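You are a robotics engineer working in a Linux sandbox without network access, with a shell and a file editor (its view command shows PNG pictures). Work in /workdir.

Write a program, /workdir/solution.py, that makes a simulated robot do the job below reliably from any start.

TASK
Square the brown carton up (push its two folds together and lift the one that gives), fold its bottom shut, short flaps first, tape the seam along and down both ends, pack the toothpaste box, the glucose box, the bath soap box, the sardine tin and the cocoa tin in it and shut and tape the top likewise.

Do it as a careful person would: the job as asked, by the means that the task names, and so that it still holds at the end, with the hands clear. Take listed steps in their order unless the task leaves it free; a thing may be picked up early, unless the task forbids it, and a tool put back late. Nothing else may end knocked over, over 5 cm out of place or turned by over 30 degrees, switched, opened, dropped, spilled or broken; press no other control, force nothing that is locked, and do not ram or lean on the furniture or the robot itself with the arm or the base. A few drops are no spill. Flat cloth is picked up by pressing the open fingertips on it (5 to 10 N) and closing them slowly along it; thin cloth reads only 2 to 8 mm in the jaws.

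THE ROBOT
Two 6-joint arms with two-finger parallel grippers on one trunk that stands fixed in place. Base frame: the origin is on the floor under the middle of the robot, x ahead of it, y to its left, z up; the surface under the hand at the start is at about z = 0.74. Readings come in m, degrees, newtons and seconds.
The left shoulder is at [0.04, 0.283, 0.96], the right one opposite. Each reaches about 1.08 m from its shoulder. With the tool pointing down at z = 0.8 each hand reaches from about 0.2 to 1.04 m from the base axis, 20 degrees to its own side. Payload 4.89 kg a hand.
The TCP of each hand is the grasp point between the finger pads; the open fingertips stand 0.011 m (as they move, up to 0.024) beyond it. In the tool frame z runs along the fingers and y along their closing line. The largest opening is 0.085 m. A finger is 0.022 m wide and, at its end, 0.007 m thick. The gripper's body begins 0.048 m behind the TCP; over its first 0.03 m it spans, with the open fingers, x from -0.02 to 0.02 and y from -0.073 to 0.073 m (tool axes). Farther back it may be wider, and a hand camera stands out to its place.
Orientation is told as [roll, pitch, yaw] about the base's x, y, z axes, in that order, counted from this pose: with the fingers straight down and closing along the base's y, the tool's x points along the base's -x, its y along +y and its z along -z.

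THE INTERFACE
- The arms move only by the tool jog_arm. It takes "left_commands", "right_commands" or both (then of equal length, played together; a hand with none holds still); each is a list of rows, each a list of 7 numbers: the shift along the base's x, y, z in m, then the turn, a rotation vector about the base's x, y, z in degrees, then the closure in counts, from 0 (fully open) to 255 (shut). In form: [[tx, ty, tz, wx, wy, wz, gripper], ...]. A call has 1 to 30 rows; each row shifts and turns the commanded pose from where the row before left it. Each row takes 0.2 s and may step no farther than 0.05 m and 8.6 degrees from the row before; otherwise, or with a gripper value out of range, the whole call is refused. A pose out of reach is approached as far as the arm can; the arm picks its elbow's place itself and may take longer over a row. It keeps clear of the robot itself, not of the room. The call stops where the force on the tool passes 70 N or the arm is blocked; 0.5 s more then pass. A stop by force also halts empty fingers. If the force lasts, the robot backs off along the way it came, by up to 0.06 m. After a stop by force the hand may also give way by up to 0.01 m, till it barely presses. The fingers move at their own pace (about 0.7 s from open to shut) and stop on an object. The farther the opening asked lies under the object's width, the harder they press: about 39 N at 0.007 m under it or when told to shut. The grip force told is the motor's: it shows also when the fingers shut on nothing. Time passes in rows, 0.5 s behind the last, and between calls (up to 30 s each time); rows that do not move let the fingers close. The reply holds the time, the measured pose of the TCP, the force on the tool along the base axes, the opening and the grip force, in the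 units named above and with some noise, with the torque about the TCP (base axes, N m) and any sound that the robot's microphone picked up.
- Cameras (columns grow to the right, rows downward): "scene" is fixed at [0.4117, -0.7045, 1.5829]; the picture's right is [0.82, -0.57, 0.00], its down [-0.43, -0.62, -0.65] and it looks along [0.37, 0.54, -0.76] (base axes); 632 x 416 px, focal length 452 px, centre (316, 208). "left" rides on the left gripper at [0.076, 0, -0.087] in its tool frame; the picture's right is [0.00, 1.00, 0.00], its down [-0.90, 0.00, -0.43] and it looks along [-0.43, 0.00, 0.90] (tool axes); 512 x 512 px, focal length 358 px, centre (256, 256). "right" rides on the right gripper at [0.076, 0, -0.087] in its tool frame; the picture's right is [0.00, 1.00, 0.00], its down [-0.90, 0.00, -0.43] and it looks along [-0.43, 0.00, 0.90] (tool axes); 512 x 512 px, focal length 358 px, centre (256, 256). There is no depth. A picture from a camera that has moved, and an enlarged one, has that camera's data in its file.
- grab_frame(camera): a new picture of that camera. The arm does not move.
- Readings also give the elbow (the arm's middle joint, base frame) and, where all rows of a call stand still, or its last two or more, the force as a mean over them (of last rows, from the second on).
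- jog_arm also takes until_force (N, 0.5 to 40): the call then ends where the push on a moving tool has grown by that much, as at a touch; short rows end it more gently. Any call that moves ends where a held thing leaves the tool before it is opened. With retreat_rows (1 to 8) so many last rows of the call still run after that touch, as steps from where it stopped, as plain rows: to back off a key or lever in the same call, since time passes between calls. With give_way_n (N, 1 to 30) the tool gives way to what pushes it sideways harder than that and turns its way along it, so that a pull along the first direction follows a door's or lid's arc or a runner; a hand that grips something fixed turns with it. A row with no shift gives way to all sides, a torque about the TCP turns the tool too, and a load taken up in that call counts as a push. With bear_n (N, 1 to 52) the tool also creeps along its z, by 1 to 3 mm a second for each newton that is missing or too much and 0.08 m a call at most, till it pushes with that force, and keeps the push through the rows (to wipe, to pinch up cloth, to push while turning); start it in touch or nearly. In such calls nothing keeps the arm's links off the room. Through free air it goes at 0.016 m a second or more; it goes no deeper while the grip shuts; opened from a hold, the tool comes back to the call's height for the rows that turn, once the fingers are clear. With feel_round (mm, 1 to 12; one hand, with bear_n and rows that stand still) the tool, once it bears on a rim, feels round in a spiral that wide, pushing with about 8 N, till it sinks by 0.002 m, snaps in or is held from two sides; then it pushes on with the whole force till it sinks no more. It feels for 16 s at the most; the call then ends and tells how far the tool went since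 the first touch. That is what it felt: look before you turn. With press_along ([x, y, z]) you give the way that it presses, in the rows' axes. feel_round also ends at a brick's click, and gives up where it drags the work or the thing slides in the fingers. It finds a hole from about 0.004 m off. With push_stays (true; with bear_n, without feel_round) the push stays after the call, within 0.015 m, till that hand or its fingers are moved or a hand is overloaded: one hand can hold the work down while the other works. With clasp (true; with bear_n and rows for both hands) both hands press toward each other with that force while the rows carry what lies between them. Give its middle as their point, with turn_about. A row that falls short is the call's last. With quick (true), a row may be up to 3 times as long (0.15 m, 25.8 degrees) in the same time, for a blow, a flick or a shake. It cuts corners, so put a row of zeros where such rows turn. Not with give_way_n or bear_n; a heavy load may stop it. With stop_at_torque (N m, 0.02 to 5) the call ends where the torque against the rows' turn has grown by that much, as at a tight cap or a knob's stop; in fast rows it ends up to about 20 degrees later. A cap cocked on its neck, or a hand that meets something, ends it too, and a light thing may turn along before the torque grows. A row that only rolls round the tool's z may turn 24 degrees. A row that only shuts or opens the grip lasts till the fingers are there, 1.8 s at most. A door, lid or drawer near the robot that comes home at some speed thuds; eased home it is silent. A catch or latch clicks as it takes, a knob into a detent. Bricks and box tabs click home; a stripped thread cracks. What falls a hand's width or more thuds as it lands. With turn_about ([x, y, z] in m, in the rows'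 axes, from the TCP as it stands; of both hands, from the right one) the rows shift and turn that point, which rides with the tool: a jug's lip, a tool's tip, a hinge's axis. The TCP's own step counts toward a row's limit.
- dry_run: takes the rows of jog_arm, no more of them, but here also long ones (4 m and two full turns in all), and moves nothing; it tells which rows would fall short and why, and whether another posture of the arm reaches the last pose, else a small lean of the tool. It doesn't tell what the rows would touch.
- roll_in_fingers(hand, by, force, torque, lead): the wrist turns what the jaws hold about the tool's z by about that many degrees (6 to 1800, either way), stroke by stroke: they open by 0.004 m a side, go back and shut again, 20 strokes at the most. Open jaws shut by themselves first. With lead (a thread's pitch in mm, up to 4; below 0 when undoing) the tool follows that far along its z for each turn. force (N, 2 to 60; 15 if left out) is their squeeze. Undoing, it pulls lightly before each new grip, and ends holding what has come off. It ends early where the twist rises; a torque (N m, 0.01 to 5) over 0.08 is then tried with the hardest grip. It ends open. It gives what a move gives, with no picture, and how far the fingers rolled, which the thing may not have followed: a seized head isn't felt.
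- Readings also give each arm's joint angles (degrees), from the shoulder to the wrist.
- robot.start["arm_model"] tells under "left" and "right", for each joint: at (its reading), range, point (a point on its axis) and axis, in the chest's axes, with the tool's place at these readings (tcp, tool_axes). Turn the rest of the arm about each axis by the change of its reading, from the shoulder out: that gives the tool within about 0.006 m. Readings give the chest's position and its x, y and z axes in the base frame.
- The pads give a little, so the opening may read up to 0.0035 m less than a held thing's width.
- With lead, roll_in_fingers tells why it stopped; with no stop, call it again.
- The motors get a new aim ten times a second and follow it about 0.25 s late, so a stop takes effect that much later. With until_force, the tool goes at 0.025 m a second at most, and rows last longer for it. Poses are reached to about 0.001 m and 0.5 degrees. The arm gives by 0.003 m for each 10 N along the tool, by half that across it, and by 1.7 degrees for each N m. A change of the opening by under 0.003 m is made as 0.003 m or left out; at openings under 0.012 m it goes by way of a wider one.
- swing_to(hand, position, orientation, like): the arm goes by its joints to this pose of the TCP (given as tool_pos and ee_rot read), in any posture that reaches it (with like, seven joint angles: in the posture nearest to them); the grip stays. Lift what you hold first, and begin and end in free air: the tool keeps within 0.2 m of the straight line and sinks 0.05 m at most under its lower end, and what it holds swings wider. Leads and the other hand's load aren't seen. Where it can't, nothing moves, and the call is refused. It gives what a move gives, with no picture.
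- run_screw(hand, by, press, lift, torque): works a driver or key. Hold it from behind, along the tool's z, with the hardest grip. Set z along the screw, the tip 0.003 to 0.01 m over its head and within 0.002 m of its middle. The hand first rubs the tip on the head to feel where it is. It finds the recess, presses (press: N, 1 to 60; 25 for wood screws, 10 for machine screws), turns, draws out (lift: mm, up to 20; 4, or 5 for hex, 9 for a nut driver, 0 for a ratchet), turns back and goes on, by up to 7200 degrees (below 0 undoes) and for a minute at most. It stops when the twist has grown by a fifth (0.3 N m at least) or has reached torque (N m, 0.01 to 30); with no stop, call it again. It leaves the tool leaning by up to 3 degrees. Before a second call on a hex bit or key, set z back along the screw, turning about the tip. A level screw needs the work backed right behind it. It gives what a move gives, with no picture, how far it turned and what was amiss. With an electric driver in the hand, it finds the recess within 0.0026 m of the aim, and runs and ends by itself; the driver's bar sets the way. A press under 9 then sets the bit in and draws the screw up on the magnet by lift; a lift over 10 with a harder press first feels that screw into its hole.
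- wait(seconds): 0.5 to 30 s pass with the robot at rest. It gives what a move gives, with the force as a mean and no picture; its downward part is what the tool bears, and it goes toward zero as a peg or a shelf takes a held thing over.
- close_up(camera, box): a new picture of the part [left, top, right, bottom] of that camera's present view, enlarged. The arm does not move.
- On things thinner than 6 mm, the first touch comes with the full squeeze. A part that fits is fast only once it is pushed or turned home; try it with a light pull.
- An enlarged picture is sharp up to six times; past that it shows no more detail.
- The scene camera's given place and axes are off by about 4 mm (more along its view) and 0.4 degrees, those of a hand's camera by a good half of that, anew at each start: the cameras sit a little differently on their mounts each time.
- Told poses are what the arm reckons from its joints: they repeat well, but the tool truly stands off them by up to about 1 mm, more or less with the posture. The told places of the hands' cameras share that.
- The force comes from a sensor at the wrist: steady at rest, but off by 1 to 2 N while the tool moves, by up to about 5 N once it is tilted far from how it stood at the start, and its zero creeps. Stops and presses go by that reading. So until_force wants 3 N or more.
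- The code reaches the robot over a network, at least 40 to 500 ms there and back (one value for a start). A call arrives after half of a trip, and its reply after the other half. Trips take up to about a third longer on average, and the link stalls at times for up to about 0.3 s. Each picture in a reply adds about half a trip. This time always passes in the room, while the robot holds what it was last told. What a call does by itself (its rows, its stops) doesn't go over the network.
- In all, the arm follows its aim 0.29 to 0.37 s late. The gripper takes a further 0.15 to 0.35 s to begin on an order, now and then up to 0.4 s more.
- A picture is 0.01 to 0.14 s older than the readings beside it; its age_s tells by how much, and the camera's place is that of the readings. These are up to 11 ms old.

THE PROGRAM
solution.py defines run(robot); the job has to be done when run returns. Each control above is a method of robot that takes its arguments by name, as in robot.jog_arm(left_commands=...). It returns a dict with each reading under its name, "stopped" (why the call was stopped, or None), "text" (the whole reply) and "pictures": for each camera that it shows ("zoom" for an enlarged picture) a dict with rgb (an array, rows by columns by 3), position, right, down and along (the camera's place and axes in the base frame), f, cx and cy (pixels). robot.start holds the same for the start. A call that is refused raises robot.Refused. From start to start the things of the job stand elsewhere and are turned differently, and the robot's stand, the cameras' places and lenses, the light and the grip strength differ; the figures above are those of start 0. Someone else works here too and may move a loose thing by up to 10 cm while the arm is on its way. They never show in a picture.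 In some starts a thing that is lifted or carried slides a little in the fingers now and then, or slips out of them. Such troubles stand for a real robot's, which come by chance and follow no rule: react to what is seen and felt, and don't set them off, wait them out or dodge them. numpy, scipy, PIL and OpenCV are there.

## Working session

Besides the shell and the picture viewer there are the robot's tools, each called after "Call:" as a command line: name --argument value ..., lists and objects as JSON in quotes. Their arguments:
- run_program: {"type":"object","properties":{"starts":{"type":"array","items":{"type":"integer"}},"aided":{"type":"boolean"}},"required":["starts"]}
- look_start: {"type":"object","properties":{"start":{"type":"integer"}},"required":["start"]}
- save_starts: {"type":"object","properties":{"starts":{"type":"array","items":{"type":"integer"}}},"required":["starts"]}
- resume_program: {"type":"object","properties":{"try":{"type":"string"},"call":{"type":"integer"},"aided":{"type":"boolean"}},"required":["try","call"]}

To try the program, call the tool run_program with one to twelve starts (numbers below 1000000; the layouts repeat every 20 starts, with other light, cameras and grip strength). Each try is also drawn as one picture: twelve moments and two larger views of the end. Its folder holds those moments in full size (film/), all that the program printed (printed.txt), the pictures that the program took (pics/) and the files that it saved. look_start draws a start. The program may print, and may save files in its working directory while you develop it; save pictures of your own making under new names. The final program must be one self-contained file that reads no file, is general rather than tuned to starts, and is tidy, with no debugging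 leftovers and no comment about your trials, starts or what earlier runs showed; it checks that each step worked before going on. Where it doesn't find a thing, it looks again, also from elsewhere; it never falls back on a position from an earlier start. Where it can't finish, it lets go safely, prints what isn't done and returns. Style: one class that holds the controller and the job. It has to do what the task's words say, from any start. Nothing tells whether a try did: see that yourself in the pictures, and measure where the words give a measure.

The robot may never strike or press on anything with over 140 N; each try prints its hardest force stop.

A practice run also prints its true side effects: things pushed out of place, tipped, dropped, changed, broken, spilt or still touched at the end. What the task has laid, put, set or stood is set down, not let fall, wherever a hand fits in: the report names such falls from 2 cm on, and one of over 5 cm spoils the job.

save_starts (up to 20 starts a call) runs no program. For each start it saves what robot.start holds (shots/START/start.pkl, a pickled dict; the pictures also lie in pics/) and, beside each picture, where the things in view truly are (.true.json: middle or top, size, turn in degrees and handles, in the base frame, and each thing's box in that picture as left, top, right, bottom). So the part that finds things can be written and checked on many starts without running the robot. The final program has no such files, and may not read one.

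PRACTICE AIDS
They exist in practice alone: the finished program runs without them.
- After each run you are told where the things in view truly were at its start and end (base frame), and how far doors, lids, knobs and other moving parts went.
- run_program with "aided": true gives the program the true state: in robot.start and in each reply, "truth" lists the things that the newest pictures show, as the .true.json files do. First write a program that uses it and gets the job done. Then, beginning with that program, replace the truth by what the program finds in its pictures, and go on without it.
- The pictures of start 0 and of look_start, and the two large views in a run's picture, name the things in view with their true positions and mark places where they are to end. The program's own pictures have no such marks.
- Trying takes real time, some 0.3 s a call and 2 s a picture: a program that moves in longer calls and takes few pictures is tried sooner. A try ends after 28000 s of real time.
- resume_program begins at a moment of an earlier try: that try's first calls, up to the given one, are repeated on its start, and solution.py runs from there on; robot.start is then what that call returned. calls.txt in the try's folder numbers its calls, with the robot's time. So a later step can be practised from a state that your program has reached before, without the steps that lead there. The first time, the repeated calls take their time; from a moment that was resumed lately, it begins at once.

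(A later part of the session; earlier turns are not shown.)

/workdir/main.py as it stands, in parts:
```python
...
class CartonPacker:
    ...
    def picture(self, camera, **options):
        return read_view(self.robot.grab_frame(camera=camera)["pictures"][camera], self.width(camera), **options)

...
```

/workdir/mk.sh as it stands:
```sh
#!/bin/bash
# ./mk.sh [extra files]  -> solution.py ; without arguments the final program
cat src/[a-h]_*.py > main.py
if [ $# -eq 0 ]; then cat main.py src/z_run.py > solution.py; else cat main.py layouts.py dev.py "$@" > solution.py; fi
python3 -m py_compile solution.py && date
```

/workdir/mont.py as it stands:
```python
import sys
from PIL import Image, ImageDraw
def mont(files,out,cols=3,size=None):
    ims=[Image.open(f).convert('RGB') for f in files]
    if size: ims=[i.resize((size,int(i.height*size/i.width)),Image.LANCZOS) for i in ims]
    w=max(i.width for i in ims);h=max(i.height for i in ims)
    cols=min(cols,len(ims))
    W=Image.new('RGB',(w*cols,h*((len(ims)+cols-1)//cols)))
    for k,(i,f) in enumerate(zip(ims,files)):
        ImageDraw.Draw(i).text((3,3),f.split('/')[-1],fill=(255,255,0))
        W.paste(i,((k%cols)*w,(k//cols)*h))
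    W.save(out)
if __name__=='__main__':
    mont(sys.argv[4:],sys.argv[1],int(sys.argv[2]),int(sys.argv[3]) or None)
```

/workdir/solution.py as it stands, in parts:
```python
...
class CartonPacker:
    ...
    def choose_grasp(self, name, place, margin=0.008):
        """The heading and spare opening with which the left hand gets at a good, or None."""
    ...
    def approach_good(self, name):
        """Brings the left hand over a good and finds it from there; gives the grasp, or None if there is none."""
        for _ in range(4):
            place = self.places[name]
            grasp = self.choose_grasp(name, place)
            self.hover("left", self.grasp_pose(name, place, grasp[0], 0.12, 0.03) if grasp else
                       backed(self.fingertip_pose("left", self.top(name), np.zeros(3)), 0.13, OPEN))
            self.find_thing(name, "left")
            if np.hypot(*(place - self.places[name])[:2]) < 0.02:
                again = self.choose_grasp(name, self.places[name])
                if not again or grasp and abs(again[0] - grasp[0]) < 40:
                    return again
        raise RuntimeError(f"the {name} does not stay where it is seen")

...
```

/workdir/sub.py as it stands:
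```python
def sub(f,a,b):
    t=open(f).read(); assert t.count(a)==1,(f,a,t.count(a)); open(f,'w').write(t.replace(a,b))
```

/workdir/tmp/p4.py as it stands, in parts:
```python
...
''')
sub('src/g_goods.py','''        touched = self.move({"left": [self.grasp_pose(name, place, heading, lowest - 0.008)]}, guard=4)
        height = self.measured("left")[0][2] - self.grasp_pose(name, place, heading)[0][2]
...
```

```bash
cd /workdir; cat > tmp/ed.py <<'E'
from sub import sub
sub('src/g_goods.py','''        for _ in range(4):
            place = self.places[name]
            grasp = self.choose_grasp(name, place)
''','''        for earlier_looks in range(4):
            place = self.places[name]
            grasp = self.choose_grasp(name, place)
''')
sub('src/g_goods.py','''            if np.hypot(*(place - self.places[name])[:2]) < 0.02:
                again = self.choose_grasp(name, self.places[name])
                if not again or grasp and abs(again[0] - grasp[0]) < 40:
                    return again
''','''            moved, again = np.hypot(*(place - self.places[name])[:2]), self.choose_grasp(name, self.places[name])
            if moved < 0.02 and (not again or grasp and abs(again[0] - grasp[0]) < 40):
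                return again
            if moved < 0.007 and grasp and earlier_looks:
                return grasp
''')
E
PYTHONPATH=. python3 tmp/ed.py; ./mk.sh; cp solution.py final_v2.py; rm -rf src_v10; cp -r src src_v10; md5sum solution.py; python3 -m pyflakes solution.py 2>&1 | head; diff final_v1.py solution.py; OMP_NUM_THREADS=1 timeout 500 python3 mock.py 19 3 2>&1 | grep -c "packed and taped"
```

```text
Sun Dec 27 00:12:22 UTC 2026
300dd90aea5e9258a7686c4564a4a131  solution.py
python3.13: No module named pyflakes
55c55
< CARRY_HEIGHT, OVER_RIM = 0.062, 0.222
---
> CARRY_HEIGHT, OVER_RIM = 0.078, 0.222
1223c1223
<         for _ in range(4):
---
>         for earlier_looks in range(4):
1229,1232c1229,1233
<             if np.hypot(*(place - self.places[name])[:2]) < 0.02:
<                 again = self.choose_grasp(name, self.places[name])
<                 if not again or grasp and abs(again[0] - grasp[0]) < 40:
<                     return again
---
>             moved, again = np.hypot(*(place - self.places[name])[:2]), self.choose_grasp(name, self.places[name])
>             if moved < 0.02 and (not again or grasp and abs(again[0] - grasp[0]) < 40):
>                 return again
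>             if moved < 0.007 and grasp and earlier_looks:
>                 return grasp
1311a1313,1327
>     def lower_into_carton(self, name, u, v):
>         """Sets the held good down at that spot, or a little beside it if it catches on the walls; tells whether it did."""
>         heading = self.carton[2] - 90 * (name == ROUND)
>         for across, inward in ((0.0, 0.0), (-0.006, 0.005), (0.006, 0.005), (0.0, 0.01)):
>             place = self.at(u + across, v - np.sign(v) * inward, 0)
>             self.fly({"left": [self.grasp_pose(name, place, heading, OVER_RIM)]})
>             done = self.lower_good(name, place, heading, FLOOR, CEILING - self.size(name)[2])
>             caught = self.measured("left")[0][2] > self.grasp_pose(name, place, heading, CEILING - 0.008)[0][2]
>             if done:
>                 del self.places[name]
>             self.fly({"left": [self.grasp_pose(name, place, heading, OVER_RIM, 0.008 * done)]}, step=0.03)
>             if not caught:
>                 return done
>         return False
> 
1326,1337c1342,1344
<         self.carton = before if apart(before, self.carton) < 0.008 else self.carton
<         heading = self.carton[2] - 90 * (name == ROUND)
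<         for v in GOODS[name][2]:
<             place = self.at(GOODS[name][1], v, 0)
<             self.fly({"left": [self.grasp_pose(name, place, heading, OVER_RIM)]})
<             done = self.lower_good(name, place, heading, FLOOR, CEILING - self.size(name)[2])
<             if done:
<                 del self.places[name]
<             self.fly({"left": [self.grasp_pose(name, place, heading, OVER_RIM, 0.008 * done)]}, step=0.03)
<             if done:
<                 return
<         raise RuntimeError(f"the {name} does not go into the carton")
---
>         self.carton = before if apart(before, self.carton) < 0.012 else self.carton
>         if not any(self.lower_into_carton(name, GOODS[name][1], v) for v in GOODS[name][2]):
>             raise RuntimeError(f"the {name} does not go into the carton")
2
```

Call:
run_program --starts '[224,225,226,227,228,229,230,231,232,233,234,235]'

```text
start 224: the program ran to its end; ended at 650 s after 367 calls; force stops 0; side effects: none; picture: runs/052_start224/film.png
truly, at the start (base frame, m): brown carton middle [0.591, -0.106, 0.742], turned -84.0 degrees; toothpaste box middle [0.76, 0.178, 0.757], turned 24.0 degrees; brown carton inside top [0.547, -0.11, 0.828], turned -84.0 degrees; glucose box middle [0.616, 0.089, 0.76], turned -85.0 degrees; bath soap box middle [0.471, 0.086, 0.756], turned -92.0 degrees; sardine tin middle [0.599, 0.212, 0.753], turned 177.0 degrees; cocoa tin middle [0.474, 0.183, 0.762], turned 74.0 degrees; brown carton back wall middle [0.609, -0.275, 0.752], turned to 178.0 degrees (shut 90.0, open 0.0); brown carton back bottom flap middle [0.516, -0.284, 0.752], turned to 0.0 degrees (shut 90.0, open 0.0); brown carton left wall middle [0.588, -0.071,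 0.749], turned to 2.0 degrees (shut 90.0, open 0.0); brown carton front bottom flap middle [0.498, -0.115, 0.742], turned to 0.0 degrees (shut 90.0, open 0.0); brown carton back top flap middle [0.702, -0.265, 0.752], turned to 0.0 degrees (shut 90.0, open 0.0); brown carton left bottom flap middle [0.498, -0.08, 0.749], turned to 0.0 degrees (shut 90.0, open 0.0); brown carton front top flap middle [0.685, -0.096, 0.742], turned to 0.0 degrees (shut 90.0, open 0.0); brown carton left top flap middle [0.677, -0.061, 0.749], turned to 0.0 degrees (shut 90.0, open 0.0); carton leaflet middle [0.87, -0.188, 0.873], turned -87.0 degrees
truly, at the end (base frame, m): brown carton middle [0.66, -0.179, 0.792], turned -69.0 degrees; red tape gun middle [0.603, -0.554, 0.769], turned 34.0 degrees; brown carton right wall middle [0.622, -0.324, 0.792], turned to 89.9 degrees (shut 90.0, open 0.0)
truly, parts that move: brown carton back wall turns from 90 (shut) to 0 (open) degrees: 178 at the start, 45 to 178 on the way, 90.1 at the end; brown carton back bottom flap turns from 90 (shut) to 0 (open) degrees: 0 at the start, -0.3 to 90.3 on the way, 90 at the end; brown carton left wall turns from 90 (shut) to 0 (open) degrees: 2 at the start, 2 to 135 on the way, 89.9 at the end; brown carton front bottom flap turns from 90 (shut) to 0 (open) degrees: 0 at the start, 0 to 90.3 on the way, 90 at the end; brown carton back top flap turns from 90 (shut) to 0 (open) degrees: 0 at the start, 0 to 90.3 on the way, 90 at the end; brown carton left bottom flap turns from 90 (shut) to 0 (open) degrees: 0 at the start, 0 to 94.6 on the way, 89.7 at the end; brown carton front top flap turns from 90 (shut) to 0 (open) degrees: 0 at the start, -0.5 to 90.3 on the way, 90.2 at the end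; brown carton left top flap turns from 90 (shut) to 0 (open) degrees: 0 at the start, 0 to 92.6 on the way, 89.9 at the end
The carton is packed and taped.

start 225: the program ran to its end; ended at 1014 s after 474 calls; force stops 0; side effects: none; picture: runs/052_start225/film.png
truly, at the start (base frame, m): brown carton middle [0.605, -0.084, 0.742], turned -96.0 degrees; toothpaste box middle [0.817, 0.091, 0.757], turned -117.0 degrees; brown carton inside top [0.56, -0.079, 0.828], turned -96.0 degrees; glucose box middle [0.559, 0.183, 0.76], turned 179.0 degrees; bath soap box middle [0.685, 0.106, 0.756], turned 135.0 degrees; sardine tin middle [0.643, 0.306, 0.753], turned 87.0 degrees; cocoa tin middle [0.87, 0.222, 0.762], turned -102.0 degrees; brown carton back top flap middle [0.681, -0.262, 0.752], turned to 0.0 degrees (shut 90.0, open 0.0); brown carton back wall middle [0.588, -0.253, 0.752], turned to 178.0 degrees (shut 90.0, open 0.0); brown carton front top flap middle [0.698, -0.093, 0.742], turned to 0.0 degrees (shut 90.0, open 0.0); brown carton back bottom flap middle [0.495, -0.243, 0.752], turned to 0.0 degrees (shut 90.0, open 0.0); brown carton left top flap middle [0.698, -0.058, 0.749], turned to 0.0 degrees (shut 90.0, open 0.0); brown carton left wall middle [0.608, -0.049, 0.749], turned to 2.0 degrees (shut 90.0, open 0.0); brown carton front bottom flap middle [0.511, -0.074, 0.742], turned to 0.0 degrees (shut 90.0, open 0.0); brown carton left bottom flap middle [0.519, -0.04, 0.749], turned to 0.0 degrees (shut 90.0, open 0.0); red tape gun middle [0.733, -0.55, 0.769], turned 9.0 degrees
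truly, at the end (base frame, m): brown carton middle [0.676, -0.172, 0.792], turned -70.0 degrees; red tape gun middle [0.74, -0.548, 0.769], turned 10.0 degrees
truly, parts that move: brown carton back top flap turns from 90 (shut) to 0 (open) degrees: 0 at the start, -0.3 to 90.3 on the way, 90.1 at the end; brown carton back wall turns from 90 (shut) to 0 (open) degrees: 178 at the start, 45 to 178 on the way, 90.1 at the end; brown carton front top flap turns from 90 (shut) to 0 (open) degrees: 0 at the start, 0 to 90.3 on the way, 90.2 at the end; brown carton back bottom flap turns from 90 (shut) to 0 (open) degrees: 0 at the start, 0 to 90.3 on the way, 90 at the end; brown carton left top flap turns from 90 (shut) to 0 (open) degrees: 0 at the start, 0 to 94.9 on the way, 89.9 at the end; brown carton left wall turns from 90 (shut) to 0 (open) degrees: 2 at the start, 2 to 135 on the way, 89.9 at the end; brown carton front bottom flap turns from 90 (shut) to 0 (open) degrees: 0 at the start, 0 to 90.3 on the way, 90 at the end; brown carton left bottom flap turns from 90 (shut) to 0 (open) degrees: 0 at the start, 0 to 97.6 on the way, 89.7 at the end
Mishap: the tape gun has slid in the fingers
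Mishap: stopped in row 5 (right hand): the held thing left the tool; the commanded pose is now the measured one
Mishap: nothing is where a hand should press
Mishap: stopped in row 4 (left hand): the held thing left the tool; the commanded pose is now the measured one
The carton is packed and taped.

start 226: the program ran to its end; ended at 704 s after 345 calls; force stops 0; side effects: none; picture: runs/052_start226/film.png
truly, at the start (base frame, m): brown carton middle [0.696, -0.03, 0.742], turned -118.0 degrees; toothpaste box middle [0.917, 0.096, 0.757], turned 170.0 degrees; brown carton inside top [0.657, -0.009, 0.828], turned -118.0 degrees; glucose box middle [0.819, 0.224, 0.76], turned -19.0 degrees; bath soap box middle [0.637, 0.195, 0.756], turned -3.0 degrees; sardine tin middle [0.687, 0.303, 0.753], turned -66.0 degrees; cocoa tin middle [0.52, 0.155, 0.762], turned -112.0 degrees; brown carton back top flap middle [0.7, -0.224, 0.752], turned to 0.0 degrees (shut 90.0, open 0.0); brown carton back wall middle [0.617, -0.18, 0.752], turned to 178.0 degrees (shut 90.0, open 0.0); brown carton back bottom flap middle [0.534, -0.136, 0.752], turned to 0.0 degrees (shut 90.0, open 0.0); brown carton left bottom flap middle [0.633, 0.043, 0.749], turned to 0.0 degrees (shut 90.0, open 0.0); brown carton front top flap middle [0.779, -0.074, 0.742], turned to 0.0 degrees (shut 90.0, open 0.0); brown carton left top flap middle [0.792, -0.041, 0.749], turned to 0.0 degrees (shut 90.0, open 0.0); brown carton left wall middle [0.713, 0.001, 0.749], turned to 2.0 degrees (shut 90.0, open 0.0); brown carton front bottom flap middle [0.613, 0.014, 0.742], turned to 0.0 degrees (shut 90.0, open 0.0); carton leaflet middle [1.016, -0.217, 0.873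], turned -88.0 degrees
truly, at the end (base frame, m): brown carton middle [0.671, -0.173, 0.792], turned -70.0 degrees; red tape gun middle [0.727, -0.523, 0.769], turned -1.0 degrees
truly, parts that move: brown carton back top flap turns from 90 (shut) to 0 (open) degrees: 0 at the start, -0.3 to 90.3 on the way, 90.1 at the end; brown carton back wall turns from 90 (shut) to 0 (open) degrees: 178 at the start, 45 to 178 on the way, 90 at the end; brown carton back bottom flap turns from 90 (shut) to 0 (open) degrees: 0 at the start, -0.3 to 90.3 on the way, 90 at the end; brown carton left bottom flap turns from 90 (shut) to 0 (open) degrees: 0 at the start, 0 to 94.5 on the way, 89.7 at the end; brown carton front top flap turns from 90 (shut) to 0 (open) degrees: 0 at the start, 0 to 90.3 on the way, 90.2 at the end; brown carton left top flap turns from 90 (shut) to 0 (open) degrees: 0 at the start, 0 to 93 on the way, 89.9 at the end; brown carton left wall turns from 90 (shut) to 0 (open) degrees: 2 at the start, 2 to 135 on the way, 90 at the end; brown carton front bottom flap turns from 90 (shut) to 0 (open) degrees: 0 at the start, 0 to 90.3 on the way, 90 at the end
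The carton is packed and taped.

start 227: the program ran to its end; ended at 755 s after 341 calls; force stops 0; side effects: none; picture: runs/052_start227/film.png
truly, at the start (base frame, m): brown carton middle [0.61, -0.265, 0.742], turned -90.0 degrees; toothpaste box middle [0.79, 0.049, 0.757], turned -100.0 degrees; brown carton inside top [0.565, -0.265, 0.828], turned -90.0 degrees; glucose box middle [0.561, -0.033, 0.76], turned 63.0 degrees; bath soap box middle [0.789, -0.092, 0.756], turned -105.0 degrees; sardine tin middle [0.673, 0.141, 0.753], turned 118.0 degrees; cocoa tin middle [0.467, 0.069, 0.762], turned 11.0 degrees; brown carton back wall middle [0.61, -0.435, 0.752], turned to 178.0 degrees (shut 90.0, open 0.0); brown carton back top flap middle [0.704, -0.435, 0.752], turned to 0.0 degrees (shut 90.0, open 0.0); brown carton right wall middle [0.61, -0.47, 0.745], turned to 2.0 degrees (shut 90.0, open 0.0); brown carton back bottom flap middle [0.516, -0.435, 0.752], turned to 0.0 degrees (shut 90.0, open 0.0); brown carton right bottom flap middle [0.52, -0.47, 0.745], turned to -0.0 degrees (shut 90.0, open 0.0); brown carton front top flap middle [0.704, -0.265, 0.742], turned to 0.0 degrees (shut 90.0, open 0.0); brown carton left wall middle [0.61, -0.23, 0.749], turned to 2.0 degrees (shut 90.0, open 0.0); brown carton left top flap middle [0.7, -0.23, 0.749], turned to 0.0 degrees (shut 90.0, open 0.0); brown carton front bottom flap middle [0.516, -0.265, 0.742], turned to 0.0 degrees (shut 90.0, open 0.0)
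truly, at the end (base frame, m): brown carton middle [0.656, -0.183, 0.792], turned -71.0 degrees; red tape gun middle [0.627, -0.7, 0.769], turned 9.0 degrees; brown carton right top flap middle [0.599, -0.285, 0.839], turned to 89.9 degrees (shut 90.0, open 0.0); brown carton right wall middle [0.613, -0.326, 0.792], turned to 90.1 degrees (shut 90.0, open 0.0)
truly, parts that move: brown carton back wall turns from 90 (shut) to 0 (open) degrees: 178 at the start, 45 to 178 on the way, 89.9 at the end; brown carton back top flap turns from 90 (shut) to 0 (open) degrees: 0 at the start, -0.1 to 90.3 on the way, 90.1 at the end; brown carton right wall turns from 90 (shut) to 0 (open) degrees: 2 at the start, 2 to 135 on the way, 90.1 at the end; brown carton back bottom flap turns from 90 (shut) to 0 (open) degrees: 0 at the start, -0.5 to 90.3 on the way, 90 at the end; brown carton right bottom flap turns from 90 (shut) to 0 (open) degrees: -0 at the start, -0 to 93.4 on the way, 89.7 at the end; brown carton front top flap turns from 90 (shut) to 0 (open) degrees: 0 at the start, -0.5 to 90.3 on the way, 90.2 at the end; brown carton left wall turns from 90 (shut) to 0 (open) degrees: 2 at the start, 2 to 135 on the way, 90.1 at the end; brown carton left top flap turns from 90 (shut) to 0 (open) degrees: 0 at the start, 0 to 91.3 on the way, 89.9 at the end
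The carton is packed and taped.

start 228: the program ran to its end; ended at 1341 s after 427 calls; force stops 0; side effects: none; picture: runs/052_start228/film.png
truly, at the start (base frame, m): brown carton middle [0.779, -0.161, 0.742], turned -77.0 degrees; toothpaste box middle [0.887, 0.098, 0.757], turned 68.0 degrees; brown carton inside top [0.735, -0.171, 0.828], turned -77.0 degrees; glucose box middle [0.657, 0.17, 0.76], turned -101.0 degrees; bath soap box middle [0.677, 0.035, 0.756], turned 152.0 degrees; sardine tin middle [0.781, 0.222, 0.753], turned 75.0 degrees; cocoa tin middle [0.792, 0.116, 0.762], turned -1.0 degrees; brown carton front bottom flap middle [0.687, -0.182, 0.742], turned to 0.0 degrees (shut 90.0, open 0.0); brown carton back bottom flap middle [0.725, -0.348, 0.752], turned to 0.0 degrees (shut 90.0, open 0.0); brown carton left bottom flap middle [0.683, -0.147, 0.749], turned to 0.0 degrees (shut 90.0, open 0.0); brown carton left wall middle [0.771, -0.127, 0.749], turned to 2.0 degrees (shut 90.0, open 0.0); brown carton back wall middle [0.817, -0.327, 0.752], turned to 178.0 degrees (shut 90.0, open 0.0); brown carton left top flap middle [0.858, -0.107, 0.749], turned to 0.0 degrees (shut 90.0, open 0.0); brown carton front top flap middle [0.87, -0.14, 0.742], turned to 0.0 degrees (shut 90.0, open 0.0); brown carton back top flap middle [0.908, -0.306, 0.752], turned to 0.0 degrees (shut 90.0, open 0.0); red tape gun middle [0.729, -0.546, 0.769], turned 26.0 degrees
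truly, at the end (base frame, m): brown carton middle [0.517, -0.115, 0.876], turned -78.0 degrees; toothpaste box middle [0.887, 0.098, 0.757], turned 68.0 degrees; brown carton inside top [0.602, -0.098, 0.921], turned -78.0 degrees; glucose box middle [0.657, 0.17, 0.76], turned -101.0 degrees; bath soap box middle [0.685, 0.281, 0.756], turned 152.0 degrees; sardine tin middle [0.781, 0.222, 0.753], turned 75.0 degrees; cocoa tin middle [0.792, 0.116, 0.762], turned -1.0 degrees; brown carton left wall middle [0.578, 0.022, 0.876], turned to 89.9 degrees (shut 90.0, open 0.0); brown carton left bottom flap middle [0.586, -0.021, 0.925], turned to 87.4 degrees (shut 90.0, open 0.0); red tape gun middle [0.731, -0.545, 0.769], turned 26.0 degrees
truly, parts that move: brown carton front bottom flap turns from 90 (shut) to 0 (open) degrees: 0 at the start, -0.2 to 90.3 on the way, 51.9 at the end; brown carton back bottom flap turns from 90 (shut) to 0 (open) degrees: 0 at the start, -0.2 to 90.3 on the way, 51.9 at the end; brown carton left bottom flap turns from 90 (shut) to 0 (open) degrees: 0 at the start, 0 to 94.2 on the way, 87.4 at the end; brown carton left wall turns from 90 (shut) to 0 (open) degrees: 2 at the start, 2 to 135 on the way, 89.9 at the end; brown carton back wall turns from 90 (shut) to 0 (open) degrees: 178 at the start, 45 to 178 on the way, 90.1 at the end; brown carton left top flap turns from 90 (shut) to 0 (open) degrees: 0 at the start, 0 to 0.9 on the way, 0.9 at the end; brown carton front top flap turns from 90 (shut) to 0 (open) degrees: 0 at the start, -1.5 to 1 on the way, -0 at the end; brown carton back top flap turns from 90 (shut) to 0 (open) degrees: 0 at the start, 0 to 1.7 on the way, 1.4 at the end
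Mishap: the hand met something at the bath soap box
Mishap: the tape gun has slid in the fingers
Mishap: the tape gun has slid in the fingers
Mishap: the tape gun has slid in the fingers
Mishap: the tape gun has slid in the fingers
Mishap: the tape gun does not stay in the fingers
Mishap: the tape gun has slid in the fingers
Mishap: the tape gun has slid in the fingers
Mishap: the tape gun has slid in the fingers
Mishap: the tape gun has slid in the fingers
Mishap: the tape gun does not stay in the fingers
Mishap: the tape gun has slid in the fingers
Mishap: the tape gun has slid in the fingers
Mishap: the tape gun has slid in the fingers
Mishap: the tape gun has slid in the fingers
Mishap: the tape gun does not stay in the fingers
Giving up: the bottom shows no tape along its seam and down both ends. Not done: shut and tape the bottom, stand it upright, pack the goods, shut and tape the top, put the tape gun back.

start 229: the program ran to its end; ended at 712 s after 351 calls; force stops 0; side effects: none; picture: runs/052_start229/film.png
truly, at the start (base frame, m): brown carton middle [0.566, -0.118, 0.742], turned -81.0 degrees; toothpaste box middle [0.529, 0.235, 0.757], turned -52.0 degrees; brown carton inside top [0.522, -0.126, 0.828], turned -81.0 degrees; glucose box middle [0.731, 0.033, 0.76], turned 16.0 degrees; bath soap box middle [0.596, 0.069, 0.756], turned -11.0 degrees; sardine tin middle [0.865, 0.173, 0.753], turned -117.0 degrees; cocoa tin middle [0.727, 0.286, 0.762], turned -174.0 degrees; brown carton back top flap middle [0.686, -0.271, 0.752], turned to 0.0 degrees (shut 90.0, open 0.0); brown carton back wall middle [0.593, -0.286, 0.752], turned to 178.0 degrees (shut 90.0, open 0.0); red tape gun middle [0.691, -0.532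, 0.769], turned 22.0 degrees; brown carton back bottom flap middle [0.501, -0.301, 0.752], turned to 0.0 degrees (shut 90.0, open 0.0); brown carton front top flap middle [0.659, -0.103, 0.742], turned to 0.0 degrees (shut 90.0, open 0.0); brown carton left top flap middle [0.649, -0.069, 0.749], turned to 0.0 degrees (shut 90.0, open 0.0); brown carton left wall middle [0.56, -0.084, 0.749], turned to 2.0 degrees (shut 90.0, open 0.0); carton leaflet middle [1.015, -0.187, 0.873], turned -81.0 degrees; brown carton front bottom flap middle [0.473, -0.134, 0.742], turned to 0.0 degrees (shut 90.0, open 0.0)
truly, at the end (base frame, m): brown carton middle [0.679, -0.182, 0.792], turned -71.0 degrees; red tape gun middle [0.694, -0.533, 0.769], turned 23.0 degrees
truly, parts that move: brown carton back top flap turns from 90 (shut) to 0 (open) degrees: 0 at the start, -0.2 to 90.3 on the way, 90 at the end; brown carton back wall turns from 90 (shut) to 0 (open) degrees: 178 at the start, 45 to 178 on the way, 90.3 at the end; brown carton back bottom flap turns from 90 (shut) to 0 (open) degrees: 0 at the start, -0.2 to 90.3 on the way, 90 at the end; brown carton front top flap turns from 90 (shut) to 0 (open) degrees: 0 at the start, -1.1 to 90.3 on the way, 90.2 at the end; brown carton left top flap turns from 90 (shut) to 0 (open) degrees: 0 at the start, 0 to 92.5 on the way, 89.9 at the end; brown carton left wall turns from 90 (shut) to 0 (open) degrees: 2 at the start, 2 to 135 on the way, 89.7 at the end; brown carton front bottom flap turns from 90 (shut) to 0 (open) degrees: 0 at the start, -0.3 to 90.3 on the way, 90 at the end; brown carton left bottom flap turns from 90 (shut) to 0 (open) degrees: 0 at the start, 0 to 94.4 on the way, 89.7 at the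 end
The carton is packed and taped.

start 230: the program ran to its end; ended at 698 s after 348 calls; force stops 0; side effects: none; picture: runs/052_start230/film.png
truly, at the start (base frame, m): brown carton middle [0.542, -0.159, 0.742], turned -94.0 degrees; toothpaste box middle [0.647, 0.103, 0.757], turned -85.0 degrees; brown carton inside top [0.497, -0.157, 0.828], turned -94.0 degrees; glucose box middle [0.499, 0.227, 0.76], turned 82.0 degrees; bath soap box middle [0.505, 0.051, 0.756], turned 88.0 degrees; sardine tin middle [0.74, 0.09, 0.753], turned 102.0 degrees; cocoa tin middle [0.426, 0.048, 0.762], turned -108.0 degrees; brown carton back top flap middle [0.624, -0.335, 0.752], turned to 0.0 degrees (shut 90.0, open 0.0); brown carton back wall middle [0.531, -0.329, 0.752], turned to 178.0 degrees (shut 90.0, open 0.0); brown carton front top flap middle [0.635, -0.166, 0.742], turned to 0.0 degrees (shut 90.0, open 0.0); brown carton left top flap middle [0.634, -0.13, 0.749], turned to 0.0 degrees (shut 90.0, open 0.0); brown carton left wall middle [0.544, -0.124, 0.749], turned to 2.0 degrees (shut 90.0, open 0.0); brown carton back bottom flap middle [0.437, -0.323, 0.752], turned to 0.0 degrees (shut 90.0, open 0.0); brown carton front bottom flap middle [0.448, -0.153, 0.742], turned to 0.0 degrees (shut 90.0, open 0.0); brown carton left bottom flap middle [0.454, -0.119, 0.749], turned to 0.0 degrees (shut 90.0, open 0.0); carton leaflet middle [0.943, -0.241, 0.873], turned -87.0 degrees
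truly, at the end (base frame, m): brown carton middle [0.657, -0.184, 0.792], turned -71.0 degrees; red tape gun middle [0.629, -0.594, 0.769], turned 26.0 degrees; brown carton right wall middle [0.614, -0.327, 0.792], turned to 89.6 degrees (shut 90.0, open 0.0)
truly, parts that move: brown carton back top flap turns from 90 (shut) to 0 (open) degrees: 0 at the start, -0.6 to 90.3 on the way, 90 at the end; brown carton back wall turns from 90 (shut) to 0 (open) degrees: 178 at the start, 45 to 178 on the way, 90.4 at the end; brown carton front top flap turns from 90 (shut) to 0 (open) degrees: 0 at the start, -0.6 to 90.3 on the way, 90.2 at the end; brown carton left top flap turns from 90 (shut) to 0 (open) degrees: 0 at the start, 0 to 92.3 on the way, 89.9 at the end; brown carton left wall turns from 90 (shut) to 0 (open) degrees: 2 at the start, 2 to 135 on the way, 89.6 at the end; brown carton back bottom flap turns from 90 (shut) to 0 (open) degrees: 0 at the start, 0 to 90.3 on the way, 90 at the end; brown carton front bottom flap turns from 90 (shut) to 0 (open) degrees: 0 at the start, -0.2 to 90.3 on the way, 90 at the end; brown carton left bottom flap turns from 90 (shut) to 0 (open) degrees: 0 at the start, 0 to 94.1 on the way, 89.7 at the end
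The carton is packed and taped.

start 231: the program ran to its end; ended at 688 s after 341 calls; force stops 0; side effects: none; picture: runs/052_start231/film.png
truly, at the start (base frame, m): toothpaste box middle [0.853, 0.16, 0.757], turned 56.0 degrees; brown carton inside top [0.665, -0.165, 0.828], turned -90.0 degrees; glucose box middle [0.783, 0.013, 0.76], turned 159.0 degrees; bath soap box middle [0.719, 0.203, 0.756], turned 50.0 degrees; sardine tin middle [0.577, 0.168, 0.753], turned -64.0 degrees; cocoa tin middle [0.614, 0.013, 0.762], turned -102.0 degrees; brown carton back wall middle [0.71, -0.335, 0.752], turned to 178.0 degrees (shut 90.0, open 0.0); brown carton back bottom flap middle [0.616, -0.335, 0.752], turned to 0.0 degrees (shut 90.0, open 0.0); brown carton right wall middle [0.71, -0.371, 0.745], turned to 2.0 degrees (shut 90.0, open 0.0); brown carton right bottom flap middle [0.62, -0.37, 0.745], turned to -0.0 degrees (shut 90.0, open 0.0); brown carton back top flap middle [0.804, -0.335, 0.752], turned to 0.0 degrees (shut 90.0, open 0.0); brown carton right top flap middle [0.8, -0.37, 0.745], turned to -0.0 degrees (shut 90.0, open 0.0); brown carton front bottom flap middle [0.616, -0.165, 0.742], turned to 0.0 degrees (shut 90.0, open 0.0); brown carton left wall middle [0.71, -0.13, 0.749], turned to 2.0 degrees (shut 90.0, open 0.0); brown carton left bottom flap middle [0.62, -0.13, 0.749], turned to 0.0 degrees (shut 90.0, open 0.0); brown carton front top flap middle [0.804, -0.165, 0.742], turned to 0.0 degrees (shut 90.0, open 0.0)
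truly, at the end (base frame, m): brown carton middle [0.72, -0.117, 0.792], turned -67.0 degrees; red tape gun middle [0.727, -0.598, 0.769], turned 12.0 degrees
truly, parts that move: brown carton back wall turns from 90 (shut) to 0 (open) degrees: 178 at the start, 45 to 178 on the way, 90.3 at the end; brown carton back bottom flap turns from 90 (shut) to 0 (open) degrees: 0 at the start, 0 to 90.3 on the way, 90 at the end; brown carton right wall turns from 90 (shut) to 0 (open) degrees: 2 at the start, 2 to 135 on the way, 89.7 at the end; brown carton right bottom flap turns from 90 (shut) to 0 (open) degrees: -0 at the start, -0 to 92.5 on the way, 89.7 at the end; brown carton back top flap turns from 90 (shut) to 0 (open) degrees: 0 at the start, -0.5 to 90.3 on the way, 90.1 at the end; brown carton right top flap turns from 90 (shut) to 0 (open) degrees: -0 at the start, -0 to 91.3 on the way, 89.9 at the end; brown carton front bottom flap turns from 90 (shut) to 0 (open) degrees: 0 at the start, -0.2 to 90.3 on the way, 90 at the end; brown carton left wall turns from 90 (shut) to 0 (open) degrees: 2 at the start, 2 to 135 on the way, 89.7 at the end
The carton is packed and taped.

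start 232: the program ran to its end; ended at 749 s after 350 calls; force stops 0; side effects: none; picture: runs/052_start232/film.png
truly, at the start (base frame, m): brown carton middle [0.594, -0.177, 0.742], turned -81.0 degrees; toothpaste box middle [0.828, 0.147, 0.757], turned -158.0 degrees; brown carton inside top [0.55, -0.184, 0.828], turned -81.0 degrees; glucose box middle [0.759, 0.035, 0.76], turned 94.0 degrees; bath soap box middle [0.634, 0.037, 0.756], turned 17.0 degrees; sardine tin middle [0.7, 0.229, 0.753], turned -88.0 degrees; cocoa tin middle [0.533, 0.123, 0.762], turned -16.0 degrees; brown carton back top flap middle [0.713, -0.33, 0.752], turned to 0.0 degrees (shut 90.0, open 0.0); brown carton back wall middle [0.621, -0.345, 0.752], turned to 178.0 degrees (shut 90.0, open 0.0); brown carton back bottom flap middle [0.528, -0.36, 0.752], turned to 0.0 degrees (shut 90.0, open 0.0); brown carton front top flap middle [0.687, -0.162, 0.742], turned to 0.0 degrees (shut 90.0, open 0.0); brown carton left top flap middle [0.678, -0.128, 0.749], turned to 0.0 degrees (shut 90.0, open 0.0); brown carton left wall middle [0.589, -0.142, 0.749], turned to 2.0 degrees (shut 90.0, open 0.0); red tape gun middle [0.707, -0.544, 0.769], turned 6.0 degrees; brown carton front bottom flap middle [0.501, -0.192, 0.742], turned to 0.0 degrees (shut 90.0, open 0.0); brown carton left bottom flap middle [0.5, -0.156, 0.749], turned to 0.0 degrees (shut 90.0, open 0.0)
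truly, at the end (base frame, m): brown carton middle [0.674, -0.172, 0.792], turned -70.0 degrees; red tape gun middle [0.711, -0.539, 0.769], turned 7.0 degrees
truly, parts that move: brown carton back top flap turns from 90 (shut) to 0 (open) degrees: 0 at the start, 0 to 90.3 on the way, 90.1 at the end; brown carton back wall turns from 90 (shut) to 0 (open) degrees: 178 at the start, 45 to 178 on the way, 90.3 at the end; brown carton back bottom flap turns from 90 (shut) to 0 (open) degrees: 0 at the start, -0.3 to 90.3 on the way, 90 at the end; brown carton front top flap turns from 90 (shut) to 0 (open) degrees: 0 at the start, -0.3 to 90.3 on the way, 90.2 at the end; brown carton left top flap turns from 90 (shut) to 0 (open) degrees: 0 at the start, 0 to 92.3 on the way, 89.9 at the end; brown carton left wall turns from 90 (shut) to 0 (open) degrees: 2 at the start, 2 to 135 on the way, 89.7 at the end; brown carton front bottom flap turns from 90 (shut) to 0 (open) degrees: 0 at the start, -0.2 to 90.3 on the way, 90 at the end; brown carton left bottom flap turns from 90 (shut) to 0 (open) degrees: 0 at the start, 0 to 95.1 on the way, 89.7 at the end
The carton is packed and taped.

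start 233: the program ran to its end; ended at 723 s after 388 calls; force stops 0; side effects: none; picture: runs/052_start233/film.png
truly, at the start (base frame, m): brown carton middle [0.637, -0.11, 0.742], turned -113.0 degrees; toothpaste box middle [0.553, 0.226, 0.757], turned 7.0 degrees; brown carton inside top [0.596, -0.093, 0.828], turned -113.0 degrees; glucose box middle [0.702, 0.121, 0.76], turned -7.0 degrees; bath soap box middle [0.562, 0.132, 0.756], turned -106.0 degrees; sardine tin middle [0.653, 0.352, 0.753], turned 105.0 degrees; cocoa tin middle [0.476, 0.029, 0.762], turned 4.0 degrees; brown carton back wall middle [0.569, -0.266, 0.752], turned to 178.0 degrees (shut 90.0, open 0.0); brown carton back top flap middle [0.655, -0.304, 0.752], turned to 0.0 degrees (shut 90.0, open 0.0); brown carton right wall middle [0.555, -0.299, 0.745], turned to 2.0 degrees (shut 90.0, open 0.0); brown carton back bottom flap middle [0.483, -0.229, 0.752], turned to 0.0 degrees (shut 90.0, open 0.0); brown carton right top flap middle [0.638, -0.334, 0.745], turned to -0.0 degrees (shut 90.0, open 0.0); brown carton right bottom flap middle [0.473, -0.263, 0.745], turned to -0.0 degrees (shut 90.0, open 0.0); brown carton left wall middle [0.65, -0.078, 0.749], turned to 2.0 degrees (shut 90.0, open 0.0); brown carton front top flap middle [0.723, -0.148, 0.742], turned to 0.0 degrees (shut 90.0, open 0.0); brown carton front bottom flap middle [0.55, -0.073, 0.742], turned to 0.0 degrees (shut 90.0, open 0.0)
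truly, at the end (base frame, m): brown carton middle [0.658, -0.181, 0.792], turned -70.0 degrees; red tape gun middle [0.606, -0.502, 0.769], turned 1.0 degrees; brown carton right top flap middle [0.603, -0.285, 0.839], turned to 89.9 degrees (shut 90.0, open 0.0); brown carton right wall middle [0.618, -0.326, 0.792], turned to 89.9 degrees (shut 90.0, open 0.0)
truly, parts that move: brown carton back wall turns from 90 (shut) to 0 (open) degrees: 178 at the start, 45 to 178 on the way, 90.1 at the end; brown carton back top flap turns from 90 (shut) to 0 (open) degrees: 0 at the start, -0.1 to 90.3 on the way, 90.1 at the end; brown carton right wall turns from 90 (shut) to 0 (open) degrees: 2 at the start, 2 to 135 on the way, 89.9 at the end; brown carton back bottom flap turns from 90 (shut) to 0 (open) degrees: 0 at the start, 0 to 90.3 on the way, 90 at the end; brown carton right top flap turns from 90 (shut) to 0 (open) degrees: -0 at the start, -0 to 92.3 on the way, 89.9 at the end; brown carton right bottom flap turns from 90 (shut) to 0 (open) degrees: -0 at the start, -0 to 93 on the way, 89.7 at the end; brown carton left wall turns from 90 (shut) to 0 (open) degrees: 2 at the start, 2 to 135 on the way, 89.9 at the end; brown carton front top flap turns from 90 (shut) to 0 (open) degrees: 0 at the start, -0.7 to 90.3 on the way, 90.2 at the end
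Mishap: the tape gun has slid in the fingers
Mishap: stopped in row 29 (right hand): the held thing left the tool; the commanded pose is now the measured one
Mishap: stopped in row 30 (right hand): the held thing left the tool; the commanded pose is now the measured one
The carton is packed and taped.

start 234: the program ran to its end; ended at 706 s after 365 calls; force stops 0; side effects: none; picture: runs/052_start234/film.png
truly, at the start (base frame, m): toothpaste box middle [0.846, 0.114, 0.757], turned -51.0 degrees; brown carton inside top [0.54, -0.155, 0.828], turned -103.0 degrees; glucose box middle [0.664, 0.054, 0.76], turned -87.0 degrees; bath soap box middle [0.566, 0.109, 0.756], turned 87.0 degrees; sardine tin middle [0.654, 0.213, 0.753], turned -69.0 degrees; cocoa tin middle [0.446, 0.07, 0.762], turned 60.0 degrees; brown carton back top flap middle [0.638, -0.351, 0.752], turned to 0.0 degrees (shut 90.0, open 0.0); brown carton front top flap middle [0.675, -0.185, 0.742], turned to 0.0 degrees (shut 90.0, open 0.0); brown carton left top flap middle [0.679, -0.15, 0.749], turned to 0.0 degrees (shut 90.0, open 0.0); brown carton right top flap middle [0.627, -0.385, 0.745], turned to -0.0 degrees (shut 90.0, open 0.0); brown carton back wall middle [0.547, -0.331, 0.752], turned to 178.0 degrees (shut 90.0, open 0.0); brown carton left wall middle [0.591, -0.131, 0.749], turned to 2.0 degrees (shut 90.0, open 0.0); carton leaflet middle [0.921, -0.243, 0.873], turned -81.0 degrees; brown carton right wall middle [0.539, -0.365, 0.745], turned to 2.0 degrees (shut 90.0, open 0.0); brown carton back bottom flap middle [0.455, -0.31, 0.752], turned to 0.0 degrees (shut 90.0, open 0.0); brown carton front bottom flap middle [0.492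, -0.144, 0.742], turned to 0.0 degrees (shut 90.0, open 0.0)
truly, at the end (base frame, m): brown carton middle [0.649, -0.203, 0.792], turned -68.0 degrees; brown carton right top flap middle [0.599, -0.308, 0.839], turned to 89.9 degrees (shut 90.0, open 0.0); brown carton right wall middle [0.615, -0.348, 0.792], turned to 90.2 degrees (shut 90.0, open 0.0); red tape gun middle [0.74, -0.631, 0.769], turned 33.0 degrees; brown carton back top flap middle [0.528, -0.251, 0.843], turned to 90.0 degrees (shut 90.0, open 0.0)
truly, parts that move: brown carton back top flap turns from 90 (shut) to 0 (open) degrees: 0 at the start, -0.1 to 90.3 on the way, 90 at the end; brown carton front top flap turns from 90 (shut) to 0 (open) degrees: 0 at the start, -0.1 to 90.3 on the way, 90.1 at the end; brown carton left top flap turns from 90 (shut) to 0 (open) degrees: 0 at the start, 0 to 93 on the way, 89.9 at the end; brown carton right top flap turns from 90 (shut) to 0 (open) degrees: -0 at the start, -0 to 93 on the way, 89.9 at the end; brown carton back wall turns from 90 (shut) to 0 (open) degrees: 178 at the start, 45 to 178 on the way, 89.8 at the end; brown carton left wall turns from 90 (shut) to 0 (open) degrees: 2 at the start, 2 to 135 on the way, 90.2 at the end; brown carton right wall turns from 90 (shut) to 0 (open) degrees: 2 at the start, 2 to 135 on the way, 90.2 at the end; brown carton back bottom flap turns from 90 (shut) to 0 (open) degrees: 0 at the start, 0 to 90.3 on the way, 90 at the end
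Mishap: stopped in row 4 (left hand): the held thing left the tool; the commanded pose is now the measured one
Mishap: the bath soap box is not properly in the fingers
The carton is packed and taped.

start 235: the program ran to its end; ended at 748 s after 402 calls; force stops 0; side effects: none; picture: runs/052_start235/film.png
truly, at the start (base frame, m): brown carton middle [0.677, -0.285, 0.742], turned -107.0 degrees; toothpaste box middle [0.88, -0.057, 0.757], turned -133.0 degrees; brown carton inside top [0.634, -0.272, 0.828], turned -107.0 degrees; glucose box middle [0.714, -0.01, 0.76], turned 178.0 degrees; bath soap box middle [0.68, 0.129, 0.756], turned 145.0 degrees; sardine tin middle [0.529, 0.026, 0.753], turned -101.0 degrees; cocoa tin middle [0.504, -0.086, 0.762], turned 95.0 degrees; brown carton back wall middle [0.628, -0.448, 0.752], turned to 178.0 degrees (shut 90.0, open 0.0); brown carton back top flap middle [0.718, -0.475, 0.752], turned to 0.0 degrees (shut 90.0, open 0.0); brown carton back bottom flap middle [0.538, -0.421, 0.752], turned to 0.0 degrees (shut 90.0, open 0.0); brown carton front top flap middle [0.766, -0.312, 0.742], turned to 0.0 degrees (shut 90.0, open 0.0); brown carton left wall middle [0.687, -0.251, 0.749], turned to 2.0 degrees (shut 90.0, open 0.0); brown carton left top flap middle [0.773, -0.277, 0.749], turned to 0.0 degrees (shut 90.0, open 0.0); brown carton front bottom flap middle [0.587, -0.258, 0.742], turned to 0.0 degrees (shut 90.0, open 0.0); brown carton left bottom flap middle [0.601, -0.225, 0.749], turned to 0.0 degrees (shut 90.0, open 0.0); red tape gun middle [0.674, -0.701, 0.769], turned 10.0 degrees
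truly, at the end (base frame, m): brown carton middle [0.675, -0.173, 0.792], turned -69.0 degrees; red tape gun middle [0.677, -0.696, 0.769], turned 11.0 degrees
truly, parts that move: brown carton back wall turns from 90 (shut) to 0 (open) degrees: 178 at the start, 45 to 178 on the way, 90.2 at the end; brown carton back top flap turns from 90 (shut) to 0 (open) degrees: 0 at the start, 0 to 90.3 on the way, 90.1 at the end; brown carton back bottom flap turns from 90 (shut) to 0 (open) degrees: 0 at the start, -0.1 to 90.3 on the way, 90 at the end; brown carton front top flap turns from 90 (shut) to 0 (open) degrees: 0 at the start, -0.6 to 90.3 on the way, 90.2 at the end; brown carton left wall turns from 90 (shut) to 0 (open) degrees: 2 at the start, 2 to 135 on the way, 89.8 at the end; brown carton left top flap turns from 90 (shut) to 0 (open) degrees: 0 at the start, 0 to 93.3 on the way, 89.9 at the end; brown carton front bottom flap turns from 90 (shut) to 0 (open) degrees: 0 at the start, 0 to 90.3 on the way, 90 at the end; brown carton left bottom flap turns from 90 (shut) to 0 (open) degrees: 0 at the start, 0 to 94.4 on the way, 89.7 at the end
The carton is packed and taped.
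```

```bash
cd /workdir; ls runs/048_start201/pics/*.png | wc -l; ls runs/052_start228/pics/*.png | xargs -n1 basename | tr '\n' ' ' | cut -c1-900; echo; cat runs/052_start228/calls.txt | sed -n 85,175p | tr '\n' ';' | sed 's/ jog_arm//g; s/ s//g; s/grab_frame/G/g'
```

```text
51
000_left.png 000_right.png 000_scene.png 002_left.png 003_right.png 006_left.png 007_right.png 010_left.png 020_left.png 021_right.png 023_left.png 024_right.png 027_left.png 028_right.png 031_left.png 032_right.png 035_left.png 049_left.png 050_right.png 066_left.png 068_right.png 091_left.png 092_right.png 105_left.png 106_right.png 133_right.png 137_right.png 141_right.png 144_right.png 147_right.png 160_right.png 165_right.png 167_right.png 170_right.png 183_right.png 187_right.png 189_right.png 193_right.png 206_right.png 210_right.png 212_right.png 215_right.png 228_right.png 230_right.png 233_right.png 237_right.png 239_right.png 245_right.png 249_left.png 250_right.png 262_right.png 265_right.png 269_right.png 271_right.png 275_right.png 287_right.png 291_right.png 293_right.png 296_right.png 309_right.png 313_right.png 315_right.png 318_right.png 330_right.png 334_right.png 336_

85 180.8;86 186.3;87 188.2;88 190.6;89 192.5;90 195.9;91 197.4;92 199.7;93 201.3;94 206.7;95 208.8;96 212.5;97 214.4;98 217.5;99 219.5;100 221.4;101 224.9;102 227.2;103 228.9;104 231.7;105 232.1 G;106 240.4;107 243.5;108 243.8 G;109 245.7;110 248.3;111 250.4;112 250.8 G;113 253.7;114 254.1 G;115 261.5;116 263.2;117 263.6 G;118 265.5;119 290.9;120 303.1;121 305.4;122 307.2;123 308.9;124 310.6;125 312.2;126 314.5;127 316.9;128 317.3 G;129 319.1;130 321.8;131 323.8;132 324.2 G;133 327.2;134 327.6 G;135 335.1;136 336.7;137 337.1 G;138 339.1;139 364.9;140 377.1;141 379.2;142 381.1;143 382.8;144 384.4;145 385.9;146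 388.1;147 390.4;148 390.8 G;149 392.6;150 395.2;151 397.1;152 397.4 G;153 400.4;154 400.8 G;155 408.2;156 410.2;157 410.6 G;158 412.6;159 438.4;160 450.4;161 452.6;162 454.5;163 456.2;164 457.9;165 459.5;166 461.8;167 464.5;168 464.8 G;169 466.7;170 469.3;171 471.2;172 471.6 G;173 474.7;174 475.1 G;175 482.6;
```

```bash
cd /workdir; P=runs/052_start228/pics; python3 mont.py tmp/m.png 4 440 $P/133_right.png $P/137_right.png $P/141_right.png $P/144_right.png $P/147_right.png $P/160_right.png $P/165_right.png $P/167_right.png $P/170_right.png $P/187_right.png $P/189_right.png $P/193_right.png; cat $P/141_right.json | cut -c1-600
```

```text
{"position": [0.7227, -0.5672, 0.891], "right": [0.4435, -0.8963, -0.0024], "down": [-0.8961, -0.4435, 0.013], "along": [-0.0128, -0.0037, -0.9999], "f": 358.5, "cx": 256.0, "cy": 256.0, "age_s": 0.022}
```

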